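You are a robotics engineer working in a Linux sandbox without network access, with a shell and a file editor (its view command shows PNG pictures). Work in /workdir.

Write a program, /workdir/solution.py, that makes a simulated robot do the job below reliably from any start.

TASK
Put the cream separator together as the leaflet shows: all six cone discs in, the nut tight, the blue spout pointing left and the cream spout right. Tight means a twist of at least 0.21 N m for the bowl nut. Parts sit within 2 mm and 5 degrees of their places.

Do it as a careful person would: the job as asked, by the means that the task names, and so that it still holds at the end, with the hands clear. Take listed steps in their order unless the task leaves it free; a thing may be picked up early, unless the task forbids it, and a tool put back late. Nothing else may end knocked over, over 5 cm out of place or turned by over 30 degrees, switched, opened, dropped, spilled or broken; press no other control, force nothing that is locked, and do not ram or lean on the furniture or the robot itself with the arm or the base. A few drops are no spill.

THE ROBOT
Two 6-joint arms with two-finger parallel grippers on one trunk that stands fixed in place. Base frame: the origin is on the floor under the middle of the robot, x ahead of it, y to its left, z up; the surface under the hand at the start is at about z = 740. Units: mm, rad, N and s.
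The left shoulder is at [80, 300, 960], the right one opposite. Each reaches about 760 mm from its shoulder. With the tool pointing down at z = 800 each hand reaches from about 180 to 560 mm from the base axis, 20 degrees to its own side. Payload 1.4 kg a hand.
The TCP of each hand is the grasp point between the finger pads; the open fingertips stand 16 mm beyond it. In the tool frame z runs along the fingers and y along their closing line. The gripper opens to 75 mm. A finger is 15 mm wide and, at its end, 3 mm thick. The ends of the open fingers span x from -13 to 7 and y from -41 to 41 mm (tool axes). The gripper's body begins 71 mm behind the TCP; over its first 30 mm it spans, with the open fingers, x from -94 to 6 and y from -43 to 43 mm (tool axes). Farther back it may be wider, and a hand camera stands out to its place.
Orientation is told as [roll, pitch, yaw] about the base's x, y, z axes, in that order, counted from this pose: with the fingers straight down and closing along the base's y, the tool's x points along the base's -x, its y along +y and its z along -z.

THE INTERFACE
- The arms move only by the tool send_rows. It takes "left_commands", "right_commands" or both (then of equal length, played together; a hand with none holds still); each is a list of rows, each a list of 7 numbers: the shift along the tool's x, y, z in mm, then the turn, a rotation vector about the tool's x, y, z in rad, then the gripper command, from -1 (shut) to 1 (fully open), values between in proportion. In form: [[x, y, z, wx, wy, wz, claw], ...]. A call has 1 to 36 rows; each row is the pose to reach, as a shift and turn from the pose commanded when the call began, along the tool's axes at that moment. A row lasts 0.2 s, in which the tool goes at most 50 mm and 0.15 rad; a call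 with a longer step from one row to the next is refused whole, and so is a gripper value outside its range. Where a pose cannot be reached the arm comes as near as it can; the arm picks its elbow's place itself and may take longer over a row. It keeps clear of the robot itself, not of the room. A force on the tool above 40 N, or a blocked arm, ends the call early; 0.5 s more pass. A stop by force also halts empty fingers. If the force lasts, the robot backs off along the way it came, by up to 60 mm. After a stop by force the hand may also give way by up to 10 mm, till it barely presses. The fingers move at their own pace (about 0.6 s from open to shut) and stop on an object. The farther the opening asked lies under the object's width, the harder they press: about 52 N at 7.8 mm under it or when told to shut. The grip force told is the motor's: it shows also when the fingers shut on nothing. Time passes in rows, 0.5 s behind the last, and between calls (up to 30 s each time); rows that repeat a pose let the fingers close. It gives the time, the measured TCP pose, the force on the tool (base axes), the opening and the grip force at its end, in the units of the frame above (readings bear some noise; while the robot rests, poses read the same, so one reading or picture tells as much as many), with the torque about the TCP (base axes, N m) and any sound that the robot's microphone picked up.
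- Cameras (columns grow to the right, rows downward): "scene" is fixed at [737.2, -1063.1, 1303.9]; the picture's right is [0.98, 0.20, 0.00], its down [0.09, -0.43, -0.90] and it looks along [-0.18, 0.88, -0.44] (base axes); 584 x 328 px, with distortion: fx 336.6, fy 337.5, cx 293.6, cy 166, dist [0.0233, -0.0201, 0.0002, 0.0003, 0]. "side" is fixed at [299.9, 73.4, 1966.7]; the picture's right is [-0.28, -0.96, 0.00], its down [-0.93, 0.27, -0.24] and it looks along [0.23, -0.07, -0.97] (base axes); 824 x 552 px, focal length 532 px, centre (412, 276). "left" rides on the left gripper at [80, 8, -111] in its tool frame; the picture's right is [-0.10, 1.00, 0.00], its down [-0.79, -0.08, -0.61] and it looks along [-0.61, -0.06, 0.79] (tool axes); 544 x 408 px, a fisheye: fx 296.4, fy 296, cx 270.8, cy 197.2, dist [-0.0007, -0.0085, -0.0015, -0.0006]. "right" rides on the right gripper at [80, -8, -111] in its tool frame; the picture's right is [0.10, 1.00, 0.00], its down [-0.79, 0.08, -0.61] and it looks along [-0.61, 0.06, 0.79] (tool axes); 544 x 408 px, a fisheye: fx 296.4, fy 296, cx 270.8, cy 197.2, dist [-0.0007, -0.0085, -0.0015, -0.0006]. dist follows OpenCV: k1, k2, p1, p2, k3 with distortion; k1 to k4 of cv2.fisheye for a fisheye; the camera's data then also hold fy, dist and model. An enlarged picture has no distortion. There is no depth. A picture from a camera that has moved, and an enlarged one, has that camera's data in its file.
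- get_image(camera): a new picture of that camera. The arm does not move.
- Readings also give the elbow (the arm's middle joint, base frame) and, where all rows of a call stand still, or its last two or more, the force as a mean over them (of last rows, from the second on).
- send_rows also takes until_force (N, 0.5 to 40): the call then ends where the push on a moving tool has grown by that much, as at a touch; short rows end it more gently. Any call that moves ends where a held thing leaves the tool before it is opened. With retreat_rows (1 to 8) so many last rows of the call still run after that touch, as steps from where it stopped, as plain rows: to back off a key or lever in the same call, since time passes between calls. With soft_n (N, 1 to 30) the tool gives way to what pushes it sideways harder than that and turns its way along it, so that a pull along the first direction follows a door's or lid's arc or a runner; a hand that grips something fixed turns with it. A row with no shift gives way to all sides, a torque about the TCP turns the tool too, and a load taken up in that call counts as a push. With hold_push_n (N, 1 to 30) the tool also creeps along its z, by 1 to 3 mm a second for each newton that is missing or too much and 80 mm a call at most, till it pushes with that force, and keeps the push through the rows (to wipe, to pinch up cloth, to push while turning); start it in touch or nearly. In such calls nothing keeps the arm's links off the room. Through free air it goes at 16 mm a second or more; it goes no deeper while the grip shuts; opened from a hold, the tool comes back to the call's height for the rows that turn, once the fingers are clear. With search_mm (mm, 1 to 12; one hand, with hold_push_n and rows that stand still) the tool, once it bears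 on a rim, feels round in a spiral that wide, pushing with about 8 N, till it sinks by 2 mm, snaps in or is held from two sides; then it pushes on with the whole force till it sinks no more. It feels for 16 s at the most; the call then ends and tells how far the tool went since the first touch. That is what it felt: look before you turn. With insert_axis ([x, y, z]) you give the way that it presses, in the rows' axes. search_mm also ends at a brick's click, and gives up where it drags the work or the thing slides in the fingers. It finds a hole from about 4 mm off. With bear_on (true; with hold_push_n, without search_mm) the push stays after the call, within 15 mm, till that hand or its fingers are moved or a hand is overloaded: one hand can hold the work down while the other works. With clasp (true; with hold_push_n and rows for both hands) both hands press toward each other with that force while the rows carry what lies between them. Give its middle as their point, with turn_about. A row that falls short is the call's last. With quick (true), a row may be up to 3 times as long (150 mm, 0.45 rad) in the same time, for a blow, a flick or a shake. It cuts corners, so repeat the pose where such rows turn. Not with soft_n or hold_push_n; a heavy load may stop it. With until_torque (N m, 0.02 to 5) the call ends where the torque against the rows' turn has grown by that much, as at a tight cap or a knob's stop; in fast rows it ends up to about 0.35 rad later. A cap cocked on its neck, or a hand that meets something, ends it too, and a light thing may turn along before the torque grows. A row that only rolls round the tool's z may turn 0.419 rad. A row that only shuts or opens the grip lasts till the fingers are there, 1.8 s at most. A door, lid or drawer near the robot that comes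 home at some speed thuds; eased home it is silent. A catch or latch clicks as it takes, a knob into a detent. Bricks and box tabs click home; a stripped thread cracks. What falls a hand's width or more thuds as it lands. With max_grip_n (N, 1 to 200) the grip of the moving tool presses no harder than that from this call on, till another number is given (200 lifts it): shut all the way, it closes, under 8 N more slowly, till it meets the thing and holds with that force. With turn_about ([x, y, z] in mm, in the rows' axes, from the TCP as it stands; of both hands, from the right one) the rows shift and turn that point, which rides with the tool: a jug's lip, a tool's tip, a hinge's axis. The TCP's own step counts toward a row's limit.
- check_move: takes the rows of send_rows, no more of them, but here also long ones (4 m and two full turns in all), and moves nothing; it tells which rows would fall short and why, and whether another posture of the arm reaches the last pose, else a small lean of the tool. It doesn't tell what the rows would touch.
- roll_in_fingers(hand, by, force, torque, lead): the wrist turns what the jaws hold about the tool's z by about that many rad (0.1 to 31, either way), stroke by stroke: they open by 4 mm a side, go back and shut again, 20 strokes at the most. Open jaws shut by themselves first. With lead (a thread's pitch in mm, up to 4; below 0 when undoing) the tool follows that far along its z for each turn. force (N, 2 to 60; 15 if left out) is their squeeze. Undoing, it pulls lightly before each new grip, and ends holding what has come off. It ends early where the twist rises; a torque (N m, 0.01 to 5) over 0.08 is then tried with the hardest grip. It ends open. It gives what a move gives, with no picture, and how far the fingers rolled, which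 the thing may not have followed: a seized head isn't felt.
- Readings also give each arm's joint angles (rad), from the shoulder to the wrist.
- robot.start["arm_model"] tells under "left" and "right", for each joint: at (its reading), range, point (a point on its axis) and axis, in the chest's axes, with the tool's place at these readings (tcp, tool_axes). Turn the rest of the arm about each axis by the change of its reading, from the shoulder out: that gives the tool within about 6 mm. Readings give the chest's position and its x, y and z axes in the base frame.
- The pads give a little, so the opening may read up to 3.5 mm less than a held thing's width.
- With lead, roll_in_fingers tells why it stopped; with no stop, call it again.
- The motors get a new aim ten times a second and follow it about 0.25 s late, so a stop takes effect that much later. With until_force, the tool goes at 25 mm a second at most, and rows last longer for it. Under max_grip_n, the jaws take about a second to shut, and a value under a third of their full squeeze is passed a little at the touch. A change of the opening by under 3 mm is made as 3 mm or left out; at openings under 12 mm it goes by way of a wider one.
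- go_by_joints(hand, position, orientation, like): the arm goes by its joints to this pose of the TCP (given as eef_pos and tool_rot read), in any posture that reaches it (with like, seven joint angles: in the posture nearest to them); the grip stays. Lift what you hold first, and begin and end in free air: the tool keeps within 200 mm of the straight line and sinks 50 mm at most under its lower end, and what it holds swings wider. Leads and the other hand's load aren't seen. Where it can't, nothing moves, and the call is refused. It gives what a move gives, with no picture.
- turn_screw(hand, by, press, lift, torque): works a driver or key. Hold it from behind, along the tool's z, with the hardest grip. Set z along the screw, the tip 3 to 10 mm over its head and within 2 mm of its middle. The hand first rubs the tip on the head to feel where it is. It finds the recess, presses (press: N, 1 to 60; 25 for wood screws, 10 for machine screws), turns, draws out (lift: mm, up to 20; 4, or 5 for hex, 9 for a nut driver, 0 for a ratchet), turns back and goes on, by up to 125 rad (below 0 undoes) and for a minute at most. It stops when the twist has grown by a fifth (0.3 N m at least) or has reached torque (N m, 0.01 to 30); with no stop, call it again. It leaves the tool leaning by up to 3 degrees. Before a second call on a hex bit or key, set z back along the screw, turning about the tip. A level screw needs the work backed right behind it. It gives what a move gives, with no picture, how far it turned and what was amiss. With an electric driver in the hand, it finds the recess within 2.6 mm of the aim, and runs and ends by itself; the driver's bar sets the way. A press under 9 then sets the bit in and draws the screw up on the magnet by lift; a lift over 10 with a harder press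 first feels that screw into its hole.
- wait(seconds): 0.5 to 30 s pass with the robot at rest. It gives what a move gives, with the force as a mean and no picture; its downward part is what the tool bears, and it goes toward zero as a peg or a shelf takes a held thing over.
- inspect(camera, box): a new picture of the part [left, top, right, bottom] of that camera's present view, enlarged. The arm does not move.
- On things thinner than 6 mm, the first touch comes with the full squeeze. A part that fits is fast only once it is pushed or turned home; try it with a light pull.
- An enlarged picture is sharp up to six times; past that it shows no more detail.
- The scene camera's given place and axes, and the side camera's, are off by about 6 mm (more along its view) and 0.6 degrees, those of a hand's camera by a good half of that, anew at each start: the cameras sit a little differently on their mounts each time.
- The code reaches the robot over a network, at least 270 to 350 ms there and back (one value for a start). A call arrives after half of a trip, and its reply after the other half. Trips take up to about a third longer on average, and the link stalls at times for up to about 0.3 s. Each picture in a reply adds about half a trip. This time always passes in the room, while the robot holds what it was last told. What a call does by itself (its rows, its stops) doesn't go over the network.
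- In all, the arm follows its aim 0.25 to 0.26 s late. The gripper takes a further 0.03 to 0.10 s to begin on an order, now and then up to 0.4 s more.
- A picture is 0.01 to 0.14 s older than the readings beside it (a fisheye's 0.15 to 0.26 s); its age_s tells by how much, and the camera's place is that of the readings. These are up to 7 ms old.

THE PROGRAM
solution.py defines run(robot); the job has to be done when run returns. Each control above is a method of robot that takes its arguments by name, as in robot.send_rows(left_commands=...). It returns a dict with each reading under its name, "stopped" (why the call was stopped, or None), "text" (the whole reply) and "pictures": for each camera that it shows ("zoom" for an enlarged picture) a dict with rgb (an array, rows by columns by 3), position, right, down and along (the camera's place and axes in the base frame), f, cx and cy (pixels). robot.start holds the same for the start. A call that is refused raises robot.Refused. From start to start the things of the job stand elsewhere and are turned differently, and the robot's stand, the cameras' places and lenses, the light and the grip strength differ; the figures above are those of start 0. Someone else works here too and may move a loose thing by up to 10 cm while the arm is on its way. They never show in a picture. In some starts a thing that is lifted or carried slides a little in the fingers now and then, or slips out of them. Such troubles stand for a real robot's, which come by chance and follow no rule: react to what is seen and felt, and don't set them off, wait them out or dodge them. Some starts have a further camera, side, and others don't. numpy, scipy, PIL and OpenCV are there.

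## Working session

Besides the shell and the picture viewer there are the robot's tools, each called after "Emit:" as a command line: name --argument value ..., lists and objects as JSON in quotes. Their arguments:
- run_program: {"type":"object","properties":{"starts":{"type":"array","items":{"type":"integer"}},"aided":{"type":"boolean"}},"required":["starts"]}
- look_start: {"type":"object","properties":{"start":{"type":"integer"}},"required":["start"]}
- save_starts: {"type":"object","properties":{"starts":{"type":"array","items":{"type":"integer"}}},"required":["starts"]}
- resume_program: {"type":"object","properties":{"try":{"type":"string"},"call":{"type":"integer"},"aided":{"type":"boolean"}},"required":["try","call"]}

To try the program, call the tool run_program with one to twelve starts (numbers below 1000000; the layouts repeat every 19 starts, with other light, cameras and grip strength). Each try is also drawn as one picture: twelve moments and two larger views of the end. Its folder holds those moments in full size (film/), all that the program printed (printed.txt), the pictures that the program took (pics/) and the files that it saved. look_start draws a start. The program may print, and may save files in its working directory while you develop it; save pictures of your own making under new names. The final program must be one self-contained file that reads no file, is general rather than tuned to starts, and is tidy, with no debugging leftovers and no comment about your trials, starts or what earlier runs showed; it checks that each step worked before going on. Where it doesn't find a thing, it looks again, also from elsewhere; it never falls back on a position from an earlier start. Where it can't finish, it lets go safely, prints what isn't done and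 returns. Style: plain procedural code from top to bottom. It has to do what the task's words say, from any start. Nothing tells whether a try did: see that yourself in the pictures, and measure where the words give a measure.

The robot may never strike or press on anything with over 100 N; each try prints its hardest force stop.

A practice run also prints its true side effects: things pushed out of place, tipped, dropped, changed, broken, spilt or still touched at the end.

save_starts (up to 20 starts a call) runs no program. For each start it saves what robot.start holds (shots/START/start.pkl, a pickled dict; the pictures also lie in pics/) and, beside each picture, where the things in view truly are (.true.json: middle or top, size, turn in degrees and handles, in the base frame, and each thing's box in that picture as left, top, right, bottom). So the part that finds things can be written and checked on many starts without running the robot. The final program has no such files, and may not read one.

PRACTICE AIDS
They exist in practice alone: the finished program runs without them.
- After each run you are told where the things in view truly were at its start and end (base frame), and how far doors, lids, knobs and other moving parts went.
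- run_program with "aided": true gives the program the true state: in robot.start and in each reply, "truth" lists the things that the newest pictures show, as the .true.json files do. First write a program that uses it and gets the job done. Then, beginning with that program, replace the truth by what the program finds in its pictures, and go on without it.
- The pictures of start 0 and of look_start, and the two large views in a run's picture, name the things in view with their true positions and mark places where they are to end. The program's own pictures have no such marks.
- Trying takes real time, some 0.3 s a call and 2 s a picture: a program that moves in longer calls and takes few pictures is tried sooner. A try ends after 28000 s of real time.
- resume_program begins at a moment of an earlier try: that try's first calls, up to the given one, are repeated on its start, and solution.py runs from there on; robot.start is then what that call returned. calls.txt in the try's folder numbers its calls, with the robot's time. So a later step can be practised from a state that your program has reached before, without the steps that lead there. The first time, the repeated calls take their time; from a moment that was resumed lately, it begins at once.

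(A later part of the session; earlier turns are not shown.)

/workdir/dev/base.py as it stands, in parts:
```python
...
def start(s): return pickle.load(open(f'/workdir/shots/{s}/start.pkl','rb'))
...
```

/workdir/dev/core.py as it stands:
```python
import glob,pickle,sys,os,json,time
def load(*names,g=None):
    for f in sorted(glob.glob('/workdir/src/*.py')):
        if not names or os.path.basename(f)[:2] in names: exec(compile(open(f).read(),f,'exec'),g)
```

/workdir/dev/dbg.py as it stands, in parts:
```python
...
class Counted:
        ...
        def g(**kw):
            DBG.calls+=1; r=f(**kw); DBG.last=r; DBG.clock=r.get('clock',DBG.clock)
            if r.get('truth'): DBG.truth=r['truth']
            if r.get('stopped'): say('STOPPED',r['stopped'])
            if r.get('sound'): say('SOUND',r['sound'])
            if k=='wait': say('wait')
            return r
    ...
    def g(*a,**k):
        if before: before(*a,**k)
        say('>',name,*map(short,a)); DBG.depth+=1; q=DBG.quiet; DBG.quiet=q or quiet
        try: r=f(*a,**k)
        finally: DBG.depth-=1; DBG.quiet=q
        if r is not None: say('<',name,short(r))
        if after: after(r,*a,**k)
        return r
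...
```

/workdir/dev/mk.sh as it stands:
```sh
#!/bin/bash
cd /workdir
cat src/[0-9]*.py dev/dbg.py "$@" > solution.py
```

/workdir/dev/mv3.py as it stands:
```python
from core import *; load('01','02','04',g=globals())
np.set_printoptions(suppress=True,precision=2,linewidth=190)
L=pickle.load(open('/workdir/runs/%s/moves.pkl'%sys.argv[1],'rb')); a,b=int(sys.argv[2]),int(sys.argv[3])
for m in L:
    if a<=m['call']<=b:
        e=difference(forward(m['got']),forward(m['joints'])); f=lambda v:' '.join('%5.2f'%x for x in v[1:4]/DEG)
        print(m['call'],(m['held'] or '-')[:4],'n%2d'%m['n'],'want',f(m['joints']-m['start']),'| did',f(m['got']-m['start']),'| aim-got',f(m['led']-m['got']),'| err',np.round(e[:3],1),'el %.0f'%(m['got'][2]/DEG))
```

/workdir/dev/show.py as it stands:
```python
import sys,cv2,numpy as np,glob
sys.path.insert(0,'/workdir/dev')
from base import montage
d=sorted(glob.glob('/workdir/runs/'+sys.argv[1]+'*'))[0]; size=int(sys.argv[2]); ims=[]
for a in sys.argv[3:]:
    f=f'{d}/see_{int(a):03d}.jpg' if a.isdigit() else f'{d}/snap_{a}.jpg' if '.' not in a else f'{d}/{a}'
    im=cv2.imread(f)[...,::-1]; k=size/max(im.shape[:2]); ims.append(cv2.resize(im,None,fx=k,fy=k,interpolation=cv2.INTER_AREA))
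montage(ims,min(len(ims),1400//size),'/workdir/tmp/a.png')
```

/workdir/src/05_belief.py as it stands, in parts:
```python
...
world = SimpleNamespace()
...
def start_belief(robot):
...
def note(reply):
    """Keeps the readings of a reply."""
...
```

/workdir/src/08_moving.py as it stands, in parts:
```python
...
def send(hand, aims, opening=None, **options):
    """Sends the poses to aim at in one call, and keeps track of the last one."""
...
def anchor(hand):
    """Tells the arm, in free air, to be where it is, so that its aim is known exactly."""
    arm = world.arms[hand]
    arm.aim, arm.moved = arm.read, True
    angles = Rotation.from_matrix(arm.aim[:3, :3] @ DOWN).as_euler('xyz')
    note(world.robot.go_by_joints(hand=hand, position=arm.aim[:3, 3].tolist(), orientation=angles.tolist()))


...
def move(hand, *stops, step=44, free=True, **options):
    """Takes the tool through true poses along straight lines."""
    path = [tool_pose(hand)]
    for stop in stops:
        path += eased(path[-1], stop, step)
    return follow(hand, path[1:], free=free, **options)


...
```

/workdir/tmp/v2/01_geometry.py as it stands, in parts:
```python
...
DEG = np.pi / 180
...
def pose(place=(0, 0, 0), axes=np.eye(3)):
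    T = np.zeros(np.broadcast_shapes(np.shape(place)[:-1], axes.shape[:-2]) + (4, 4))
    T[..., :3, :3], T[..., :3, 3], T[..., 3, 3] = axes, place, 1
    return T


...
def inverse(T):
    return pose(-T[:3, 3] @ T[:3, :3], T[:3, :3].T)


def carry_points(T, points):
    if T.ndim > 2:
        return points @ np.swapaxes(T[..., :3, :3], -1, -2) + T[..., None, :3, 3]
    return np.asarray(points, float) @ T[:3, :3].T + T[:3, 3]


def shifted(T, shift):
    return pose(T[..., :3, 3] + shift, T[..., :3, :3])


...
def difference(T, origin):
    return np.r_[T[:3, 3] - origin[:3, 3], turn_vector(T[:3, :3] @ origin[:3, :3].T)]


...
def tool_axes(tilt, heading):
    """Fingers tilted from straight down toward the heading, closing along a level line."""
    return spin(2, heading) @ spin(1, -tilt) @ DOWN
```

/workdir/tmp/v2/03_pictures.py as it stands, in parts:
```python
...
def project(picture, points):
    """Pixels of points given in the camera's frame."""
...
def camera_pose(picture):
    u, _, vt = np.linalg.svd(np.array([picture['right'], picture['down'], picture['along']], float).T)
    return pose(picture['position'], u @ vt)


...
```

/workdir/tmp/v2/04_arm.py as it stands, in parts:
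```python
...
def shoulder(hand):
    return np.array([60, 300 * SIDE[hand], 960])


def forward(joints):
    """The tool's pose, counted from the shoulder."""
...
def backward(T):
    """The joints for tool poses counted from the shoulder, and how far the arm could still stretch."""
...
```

Emit:
run_program --starts '[41]' --aided true

```text
start 41: the program ran to its end; ended at 105 s after 97 calls; force stops 0; side effects: none; picture: runs/031_start41/film.png
truly, at the start (base frame, mm): sealing ring middle [409.0, 363.0, 762.0], turned -86.0 degrees; cone disc middle [416.0, 275.0, 769.0], turned -86.0 degrees; cone disc middle [422.0, 187.0, 769.0], turned -86.0 degrees; cone disc middle [428.0, 100.0, 769.0], turned -86.0 degrees; cone disc middle [499.0, 369.0, 769.0], turned -86.0 degrees; cone disc middle [505.0, 281.0, 769.0], turned -86.0 degrees; cone disc middle [511.0, 194.0, 769.0], turned -86.0 degrees; necked disc middle [518.0, 106.0, 778.0], turned -86.0 degrees; bowl hood middle [747.0, 32.0, 773.0], turned -108.0 degrees; milk spout middle [642.0, 317.0, 770.0], turned 87.0 degrees; cream spout middle [495.0, -137.0, 761.0], turned -97.0 degrees; float chamber middle [711.0, -96.0, 768.0], turned -179.0 degrees; float middle [461.0, -381.0, 752.0], turned -82.0 degrees; milk can middle [661.0, -392.0, 783.0], turned 113.0 degrees; bowl nut middle [437.0, 22.0, 746.0], turned -150.0 degrees; peg board middle [463.0, 234.0, 760.0], turned -86.0 degrees
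truly, at the end (base frame, mm): sealing ring middle [409.0, 363.0, 762.0], turned -86.0 degrees; cone disc middle [416.0, 275.0, 769.0], turned -86.0 degrees; cone disc middle [422.0, 187.0, 769.0], turned -86.0 degrees; cone disc middle [428.0, 100.0, 769.0], turned -86.0 degrees; cone disc middle [499.0, 369.0, 769.0], turned -86.0 degrees; cone disc middle [505.0, 281.0, 769.0], turned -86.0 degrees; cone disc middle [511.0, 194.0, 769.0], turned -86.0 degrees; necked disc middle [518.0, 106.0, 778.0], turned -86.0 degrees; bowl hood middle [747.0, 32.0, 773.0], turned -108.0 degrees; milk spout middle [642.0, 317.0, 770.0], turned 87.0 degrees; cream spout middle [495.0, -137.0, 761.0], turned -97.0 degrees; float chamber middle [711.0, -96.0, 768.0], turned -179.0 degrees; float middle [461.0, -381.0, 752.0], turned -82.0 degrees; milk can middle [661.0, -392.0, 783.0], turned 113.0 degrees; bowl nut middle [437.0, 22.0, 746.0], turned -150.0 degrees; peg board middle [463.0, 234.0, 760.0], turned -86.0 degrees
   1.0   0.8   0.6   0.4   0.2   0.0  -0.2  -0.4  -0.6  -0.8  -1.0  -0.8  -0.6  -0.4  -0.2  -0.0
   got 1 -0.11 -0.18  0.00  0.15  0.20  0.42  0.41  0.32  0.42  0.33  0.39  0.33 -0.09 -0.06 -0.20 -0.23 -0.19 -0.21 -0.17 -0.10 -0.14
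   got 2 -0.02  0.16  0.05  0.07  0.47  0.33  0.40  0.27  0.11  0.15 -0.07  0.03  0.22  0.04 -0.24 -0.16 -0.24 -0.01 -0.07 -0.19 -0.04
   got 3  0.60  0.15  0.08  0.20 -0.36 -0.22 -0.27 -0.06  0.11 -0.06  0.21  0.18 -0.11  0.14  0.06 -0.00  0.04 -0.17  0.09  0.13  0.02
ramp2 aim   0.0   0.2   0.4   0.6   0.8   1.0   0.8   0.6   0.4   0.2   0.0  -0.2  -0.4  -0.6  -0.8  -1.0  -0.8  -0.6  -0.4  -0.2  -0.0
   got 1 -0.14 -0.10 -0.15 -0.06 -0.10 -0.02 -0.08  0.21  0.07  0.07  0.11  0.13  0.14  0.14  0.17  0.14  0.16  0.13  0.13  0.09  0.03
   got 2 -0.05  0.00  0.19  0.24  0.76  0.61  0.61  0.07  0.15  0.29 -0.01 -0.20 -0.23 -0.38 -0.84 -0.91 -0.76 -0.53  0.00  0.12  0.01
   got 3  0.04  0.11 -0.02  0.06 -0.25  0.06  0.22  0.48  0.08 -0.23  0.14  0.04  0.04  0.08  0.23 -0.19 -0.24 -0.39 -0.57 -0.66  0.09
ramp3 aim   0.0   0.2   0.4   0.6   0.8   1.0   0.8   0.6   0.4   0.2   0.0  -0.2  -0.4  -0.6  -0.8  -1.0  -0.8  -0.6  -0.4  -0.2  -0.0
   got 1  0.09  0.10  0.07  0.07  0.06  0.06  0.06  0.04  0.04  0.06  0.06  0.10  0.04  0.03  0.08  0.06  0.05  0.13  0.09  0.04  0.09
   got 2  0.04  0.02  0.19  0.19  0.16  0.16  0.16  0.19  0.08 -0.02 -0.01 -0.28 -0.38 -0.28 -0.24 -0.29  0.26  0.07  0.08  0.15  0.09
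   got 3  0.01  0.01 -0.02  0.55  0.59  0.60  0.60  0.58  0.53  0.61  0.48  0.54  0.47 -0.03 -0.52 -0.73 -1.27 -0.59 -0.61 -0.63 -0.06
step1 aim   1.0   1.0   1.0  -1.0  -1.0  -1.0   0.0   0.0
   got 1  0.43  0.43  0.44 -0.28 -0.26 -0.26 -0.19 -0.18
   got 2  0.21  0.21  0.23  0.05  0.05  0.05  0.04 -0.06
   got 3 -0.34 -0.34 -0.36  0.08  0.05  0.05 -0.24 -0.09
step2 aim   1.0   1.0   1.0  -1.0  -1.0  -1.0   0.0   0.0
   got 1 -0.07 -0.10 -0.10  0.04  0.06  0.06  0.16  0.16
   got 2  0.89  0.96  0.96 -1.23 -1.24 -1.25 -0.67 -0.60
   got 3 -0.17 -0.04 -0.04  0.29  0.28  0.28  0.07  0.05
step3 aim   1.0   1.0   1.0  -1.0  -1.0  -1.0   0.0   0.0
   got 1  0.18  0.20  0.20  0.23  0.18  0.18  0.11  0.15
   got 2 -0.20 -0.21 -0.21 -0.19 -0.20 -0.20 -0.08 -0.14
   got 3  0.66  0.77  0.77 -0.42 -0.48 -0.48 -0.19 -0.12
both2 aim   1.0   1.0   1.0  -1.0  -1.0  -1.0   0.0   0.0
   got 1  0.11  0.18  0.18  0.19  0.17  0.16  0.19  0.21
   got 2  0.52  0.60  0.61 -0.69 -0.79 -0.81 -0.30 -0.31
   got 3 -0.79 -0.82 -0.84  0.75  0.76  0.78  0.24  0.23
```

```bash
cd /workdir/dev && python - <<'EOF'
import pickle,numpy as np
L=pickle.load(open('/workdir/runs/031_start41/log.pkl','rb'))
M=[l for l in L if l[0]=='ramp2']; q=np.array([l[3] for l in M]); g=np.array([l[2] for l in M]); print(q[0],np.round(q[0]*np.pi/180,5))
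for k,i in ((1,1),(2,3),(3,4)): print('raw',k,' '.join('%5.2f'%v for v in q[:,i]-q[0,i]+g[0,k]))
d=np.array([l[3][[0,1,3,4,5,6]]-l[2] for l in L]); print('sd diff',d.std(0).round(3))
from core import *; load('01','02','04',g=globals())
s=pickle.load(open('/workdir/shots/41/start.pkl','rb')); print(s['right_eef_pos'],s['right_tool_rot'],s['right_joint angles'],s['pictures']['right']['position'],s['pictures']['right']['along'])
EOF
cat ../runs/031_start41/calls.txt | sed -n '30,33p' | cut -c1-300
```

```text
[17.47521275 27.10090371  0.         86.11555661 12.3185926  89.7824865
 -0.11459156] [ 0.305  0.473  0.     1.503  0.215  1.567 -0.002]
raw 1 -0.14 -0.14 -0.25 -0.14 -0.14 -0.14 -0.14  0.03  0.03  0.03  0.03  0.03  0.03  0.03  0.15  0.03  0.03  0.03  0.03  0.03 -0.03
raw 2 -0.05  0.00  0.23  0.35  0.81  0.81  0.63  0.35  0.12  0.23  0.00 -0.05 -0.17 -0.28 -0.74 -0.86 -0.68 -0.40  0.12  0.12  0.12
raw 3  0.04  0.09 -0.08 -0.08 -0.19 -0.08  0.21  0.32  0.09 -0.19  0.09 -0.19 -0.08  0.04  0.09 -0.19 -0.36 -0.48 -0.59 -0.71 -0.08
sd diff [0.042 0.039 0.072 0.076 0.062 0.047]
[395.8, -302.3, 883.8] [-0.007, 0.003, 0.0] [-0.003, 0.468, 0.0, 1.632, 1.045, 1.578, -0.003] [ 316.  -308.8  995. ] [ 0.6065  0.0541 -0.7932]
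30 35.4 s send_rows
31 36.4 s send_rows
32 37.5 s send_rows
33 38.6 s send_rows
```

```bash
cd /workdir/dev && cat > y2.py <<'EOF'
def run(robot):
    start_belief(Counted(robot)); h='right'; arm=world.arms[h]; anchor(h)
    move(h,pose([520,-160,1000],tool_axes(55*DEG,18*DEG)))
    q0=backward(shifted(arm.aim,-shoulder(h)))[0]; out=[]; first=None
    seq=[(0,0)]*2+[(2,a) for a in (.2,.4,.6,.8,1,.8,.6,.4,.2,0)]+[(3,a) for a in (.2,.4,.6,.8,.6,.4,.2,0,-.2)]
    for j,a in seq:
        send(h,[shifted(forward(q0+np.eye(6)[j]*a*DEG),shoulder(h))]*2); R=arm.read
        p=robot.inspect(camera=h,box=[212,20,332,140])['pictures']['zoom']; C=camera_pose(p)
        note(robot.wait(seconds=0.5)); R2=arm.read
        g=p['rgb'].astype(np.float32).mean(2)
        if first is None: first=(R,C,g)
        s=cv2.phaseCorrelate(first[2],g,cv2.createHanningWindow(g.shape[::-1],cv2.CV_32F))[0]
        def px(C): return project(p,carry_points(inverse(C),X))
        if len(out)==0: eye=C[:3,3]; d=C[:3,:3]@[(g.shape[1]/2-p['cx'])/p['f'],(g.shape[0]/2-p['cy'])/p['f'],1]; X=eye+d*min((740-eye[2])/d[2],900) if d[2]<0 else eye+d*600; print(X,p['f'],g.shape)
        M=inverse(first[0])@first[1]
        out.append([difference(R,first[0])[4]/DEG,difference(R2,first[0])[4]/DEG,difference(C,first[1])[4]/DEG,(px(R@M)-px(first[1]))[1],(px(C)-px(first[1]))[1],s[1]])
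    for n,r in zip(('read','wait','cam ','pxR ','pxC ','seen'),np.array(out).T): print(n,' '.join('%5.2f'%v if 'r' in n or 'w' in n or 'c' in n else '%5.1f'%v for v in r))
EOF
./mk.sh dev/y2.py
```

```text
(no output)
```

Emit:
resume_program --try "031_start41" --call 0

```text
refused: call: 1 to 97 in that try
```

```bash
cd /workdir/dev && sed -i 's/start_belief(Counted(robot)); h=/st=pickle.load(open("\/workdir\/shots\/41\/start.pkl","rb")); start_belief(Counted(robot,st)); note(robot.wait(seconds=0.5)); h=/' y2.py && ./mk.sh dev/y2.py
```

```text
(no output)
```

Emit:
resume_program --try "031_start41" --call 1

```text
start 41: the program ran to its end; ended at 73 s after 66 calls; force stops 0; side effects: none; picture: runs/032_start41/film.png
truly, at the start (base frame, mm): sealing ring middle [409.0, 363.0, 762.0], turned -86.0 degrees; cone disc middle [416.0, 275.0, 769.0], turned -86.0 degrees; cone disc middle [422.0, 187.0, 769.0], turned -86.0 degrees; cone disc middle [428.0, 100.0, 769.0], turned -86.0 degrees; cone disc middle [499.0, 369.0, 769.0], turned -86.0 degrees; cone disc middle [505.0, 281.0, 769.0], turned -86.0 degrees; cone disc middle [511.0, 194.0, 769.0], turned -86.0 degrees; necked disc middle [518.0, 106.0, 778.0], turned -86.0 degrees; bowl hood middle [747.0, 32.0, 773.0], turned -108.0 degrees; milk spout middle [642.0, 317.0, 770.0], turned 87.0 degrees; cream spout middle [495.0, -137.0, 761.0], turned -97.0 degrees; float chamber middle [711.0, -96.0, 768.0], turned -179.0 degrees; float middle [461.0, -381.0, 752.0], turned -82.0 degrees; milk can middle [661.0, -392.0, 783.0], turned 113.0 degrees; bowl nut middle [437.0, 22.0, 746.0], turned -150.0 degrees; peg board middle [463.0, 234.0, 760.0], turned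 -86.0 degrees
truly, at the end (base frame, mm): sealing ring middle [409.0, 363.0, 762.0], turned -86.0 degrees; cone disc middle [416.0, 275.0, 769.0], turned -86.0 degrees; cone disc middle [422.0, 187.0, 769.0], turned -86.0 degrees; cone disc middle [428.0, 100.0, 769.0], turned -86.0 degrees; cone disc middle [499.0, 369.0, 769.0], turned -86.0 degrees; cone disc middle [505.0, 281.0, 769.0], turned -86.0 degrees; cone disc middle [511.0, 194.0, 769.0], turned -86.0 degrees; necked disc middle [518.0, 106.0, 778.0], turned -86.0 degrees; bowl hood middle [747.0, 32.0, 773.0], turned -108.0 degrees; milk spout middle [642.0, 317.0, 770.0], turned 87.0 degrees; cream spout middle [495.0, -137.0, 761.0], turned -97.0 degrees; float chamber middle [711.0, -96.0, 768.0], turned -179.0 degrees; float middle [461.0, -381.0, 752.0], turned -82.0 degrees; milk can middle [661.0, -392.0, 783.0], turned 113.0 degrees; bowl nut middle [437.0, 22.0, 746.0], turned -150.0 degrees; peg board middle [463.0, 234.0, 760.0], turned -86.0 degrees
[994.1   4.5 740. ] 1088.1 (544, 544)
read  0.00  0.00 -0.11  0.22  0.22  0.49  0.76  0.76  0.38  0.38  0.11  0.00  0.00  0.00  0.38  0.38  0.38  0.38  0.00  0.00 -0.27
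wait  0.00  0.00 -0.11  0.22  0.27  0.49  0.76  0.76  0.38  0.38  0.11  0.00  0.00  0.00  0.38  0.38  0.38  0.38  0.00  0.00 -0.27
cam   0.00  0.01 -0.06  0.21  0.26  0.53  0.81  0.77  0.43  0.42  0.16  0.08  0.07  0.06  0.37  0.36  0.40  0.37  0.00 -0.00 -0.23
pxR    0.0   0.2  -0.9  11.3  11.9  22.0  30.9  29.9  18.7  18.3   7.1   3.5   3.4   3.2  12.9  12.9  12.9  12.6   1.6   1.5  -5.7
pxC    0.0   0.4   0.0  10.4  12.4  23.2  30.9  29.2  19.5  18.7   7.7   4.5   4.1   4.0  11.9  11.8  12.5  11.6   1.3   1.1  -4.6
seen   0.0   0.2  -0.1  12.1  13.2  22.9  31.8  29.1  19.1  18.5   8.9   4.4   4.1   4.0  12.6  13.0  14.0  12.9   1.2   1.1  -5.1
```

```bash
cd /workdir/runs && sed -n '/CHECKPOINT float/,/CHECKPOINT can/p' 030_start46/trace.txt | grep "see#\|LETGO\|SITS\|TRUTH" | tail -n 16 | sed 's/TRUTH.*| float/TRUTH float/' | cut -c1-135; grep -h -o '"name": "float",[^}]*' ../shots/0/pics/000_scene.true.json | head -c 300; python - <<'EOF'
import json
for t in json.load(open('/workdir/shots/0/pics/000_scene.true.json'))['things']:
    if t['name'] in('float','milk can','float chamber','sealing ring','bowl nut'): print({k:v for k,v in t.items() if k not in('box','centre','yaw','tilt')})
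EOF
cd ../dev; python mv3.py 030_start43 361 379 | cut -c1-140
```

```text
[749]     see#372 r w float fit 0.73 OK at [594.  -96.7 938.3] axis [-1.3 -0.8] inno [ 2.7 -0.6 -1.4]
[751]     see#373 r z float fit 0.70 OK at [594.5 -96.7 939.1] axis [-0.8 -0.3] inno [-0.5  1.7  0.6]
[756]     see#374 r z float fit 0.52 OK at [594.  -95.6 988.9] axis [0.1 0. ] inno [ 1.   0.4 -0.7]
[758]     see#375 r z float fit 0.65 OK at [ 592.  -100.4  983.3] axis [0.6 0.1] inno [-0.1  0.3 -1.6]
[758]     see#376 r z chamber fit 0.93 OK at [593.5 -99.8 913.2] axis [-0.3 -0.1] inno [1.3 1.  0.1]
[759]     see#377 l z base fit 0.75 OK at [594.6 -99.3 740.6] axis [-0.2 -0.3] inno [-0.2 -0.1  0. ]
[759]     see#378 l z chamber fit 0.88 OK at [593.5 -99.2 913.1] axis [-0.3 -0.1] inno [ 0.2  0.2 -0.5]
[759]     see#379 l z float fit 0.71 OK at [ 594.8 -105.1  981.6] axis [-0.8  0.7] inno [-1.5 -1.4  4. ]
[767]     LETGO float [  0.1  -0.3 199.4] axis [-0. -0.]
[774]   see#380 r z float fit 0.74 OK at [599.9 -96.1 933.8] axis [-2.2  1.1] inno [ 1.3 -3.5  9.7]
[774]   see#381 r z chamber fit 0.94 OK at [ 592.8 -100.3  913.9] axis [-0.2 -0.2] inno [-0.   0.7 -1.6]
[775]   see#382 l z base fit 0.80 OK at [ 595.5 -100.8  740. ] axis [-0.1 -0.5] inno [-0.9 -0.9  1.7]
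[775]   see#383 l z chamber fit 0.88 OK at [593.2 -98.4 913.6] axis [-0.3 -0.1] inno [ 0.8  0.7 -1.3]
[775]   see#384 l z float fit 0.00 NO at [597.1 -98.3 936.6] axis [-2.2  1.2] inno [0. 0. 0.]
[775]   SITS float 0.53 [  1.    0.4 197.9] lean 0.9 yaw 53.6
[775]   TRUTH float [594. -99.] z938 t0 | nut [ 595. -100.] z919 t0 y123.0 axis [593.7 -99.8 938.7]
"name": "float", "centre": [526.0, -559.0, 752.0], "size": [58.0, 58.0, 25.0], "yaw": -35.0, "tilt": 0, "foot_top_z": [740.0, 765.0], "box": [229, 284, 257, 307]
{'name': 'sealing ring', 'size': [72.0, 72.0, 4.0], 'foot_top_z': [760.0, 764.0]}
{'name': 'float chamber', 'size': [123.0, 123.0, 56.0], 'foot_top_z': [740.0, 796.0]}
{'name': 'float', 'size': [58.0, 58.0, 25.0], 'foot_top_z': [740.0, 765.0]}
{'name': 'milk can', 'size': [176.0, 176.0, 86.0], 'foot_top_z': [740.0, 826.0]}
{'name': 'bowl nut', 'size': [30.0, 30.0, 12.0], 'foot_top_z': [740.0, 752.0]}
361 - n19 want -4.24  7.32 -6.09 | did -5.08  8.02 -6.56 | aim-got  0.56 -0.39 -0.17 | err [0.7 1.  4. ] el 54
364 - n 5 want  1.26 -1.01  0.97 | did  1.87 -1.37  1.22 | aim-got  0.33 -0.13 -0.15 | err [ 0.  -1.1 -4.5] el 53
365 - n 4 want -0.61  0.36 -0.25 | did -0.18 -0.49  0.16 | aim-got -0.77  0.84 -0.91 | err [ 0.6 -0.7  0.7] el 52
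367 - n25 want  3.37 -5.90  5.54 | did  2.36 -5.06  2.14 | aim-got  2.02 -0.53  4.07 | err [ 6.2  1.  11.4] el 49
368 - n 1 want  0.00 -0.00  0.00 | did  0.36 -0.15  1.56 | aim-got -0.52  0.49 -2.14 | err [-1.3  1.2 -6.9] el 48
370 - n19 want -2.57  4.91 -2.86 | did -3.25  6.02 -4.04 | aim-got  0.52 -0.77  0.61 | err [0.6 0.4 1.1] el 54
372 - n25 want  3.20 -4.99  4.50 | did  2.46 -5.62  2.51 | aim-got  2.41 -0.14  3.82 | err [ 6.5 -0.7 14.3] el 47
373 - n 1 want -0.00  0.00  0.00 | did  0.98 -1.40  2.73 | aim-got -0.48  0.67 -2.16 | err [-1.   0.5 -7.7] el 46
375 - n19 want -3.34  6.64 -2.81 | did -3.23  6.56 -1.53 | aim-got  0.39 -0.65 -0.71 | err [-2.7  0.9 -1.9] el 53
376 - n 4 want -0.11  0.08 -1.28 | did  0.08 -0.38 -2.75 | aim-got  0.11 -0.15  0.37 | err [ 2.4 -2.4  4. ] el 53
377 - n 5 want -0.19  0.46  1.48 | did -0.06  0.68  1.38 | aim-got -0.45 -0.36  0.31 | err [-0.3  0.5 -2.2] el 53
378 - n 4 want -0.13 -0.22  0.10 | did -0.26 -0.88  0.25 | aim-got -0.29 -0.10  0.11 | err [ 0.7 -1.5  5. ] el 53
```

```bash
cd /workdir/runs && awk -F'[][]' '$2>=357 && $2<=383' 030_start43/trace.txt | grep "see#" | cut -c1-130; cd ../dev; python - <<'EOF'
import pickle,numpy as np
np.set_printoptions(suppress=True,precision=0)
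for m in pickle.load(open('/workdir/runs/030_start43/moves.pkl','rb')):
    if m['call'] in(365,367,372): print(m['call'],m['joints']*57.3,m['got']*57.3,m['led']*57.3)
EOF
python show.py 030_start46 340 373 375 379 380
```

```text
[358]     see#203 l z nut fit 0.39 NO at [595.9   3.5 930.3] axis [-0.1 -0.5] inno [ 1.7  3.5 -2.6]
[358]     see#204 l z base fit 0.48 OK at [595.4   0.5 740.7] axis [-0.4  0.6] inno [ 0.3  2.  -0.6]
[358]     see#205 l z hood fit 0.20 NO at [595.6   0.9 854.4] axis [-0.6 -0.2] inno [ 0.9  2.9 -0. ]
[359]     see#206 r z base fit 0.71 OK at [595.3  -0.4 739.5] axis [-0.2  0.1] inno [ 0.  -0.1  0.1]
[359]     see#207 r z hood fit 0.86 OK at [595.5   0.5 851.3] axis [-0.3  0.1] inno [ 0.3 -0.5  0.8]
[359]     see#208 r z nut fit 0.66 OK at [592.4  -2.3 928.4] axis [0.1 0.1] inno [-1.   0.8 -2.6]
[362]     see#209 l z nut fit 0.78 OK at [593.5  -0.3 927.7] axis [-0.2 -0.1] inno [ 0.3 -1.5 -1.8]
[362]     see#210 l z base fit 0.82 OK at [595.2  -0.4 739.6] axis [-0.4 -0. ] inno [ 1.   0.2 -1.5]
[362]     see#211 l z hood fit 0.75 OK at [595.   -0.2 851.7] axis [-0.5  0.1] inno [-0.  -0.1  0. ]
[363]     see#212 r z base fit 0.75 OK at [595.6   0.1 739.3] axis [-0.2  0.1] inno [ 0.2 -0.4  0.6]
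[363]     see#213 r z hood fit 0.86 OK at [595.7   0.7 851.2] axis [-0.3  0.1] inno [ 0.4 -0.6  1.1]
[363]     see#214 r z nut fit 0.67 OK at [591.4  -3.8 928.8] axis [0.1 0.1] inno [-1.8  1.3 -4.2]
[382]     see#215 l z nut fit 0.78 OK at [594.8   0.3 925.7] axis [-0.5  0.5] inno [ 1.  -2.3  1.1]
[382]     see#216 l z base fit 0.91 OK at [595.9  -0.2 738.8] axis [-0.4  0. ] inno [-0.7 -1.1  1.5]
[382]     see#217 l z hood fit 0.83 OK at [594.9  -0.2 851.6] axis [-0.4  0. ] inno [-0.3 -0.8  0.1]
[383]     see#218 r z base fit 0.74 OK at [595.4   0.2 739.3] axis [-0.4  0.3] inno [ 0.4 -0.3  0.5]
[383]     see#219 r z hood fit 0.84 OK at [594.6  -0.  851.8] axis [-0.5  0.3] inno [ 0.4  0.2 -0.2]
[383]     see#220 r z nut fit 0.62 OK at [596.9   3.7 925.6] axis [-0.2  0.4] inno [ 1.5 -1.2  4.1]
365 [-45.  55.  53.  24. -70. -47.] [-45.  55.  52.  25. -70. -47.] [-45.  55.  53.  24. -71. -47.]
367 [-16.  58.  48.  29.  70.  51.] [-16.  57.  49.  25.  70.  51.] [-16.  59.  48.  29.  69.  51.]
372 [-16.  58.  48.  29.  70.  51.] [-16.  57.  47.  27.  70.  51.] [-16.  60.  47.  30.  69.  51.]
```

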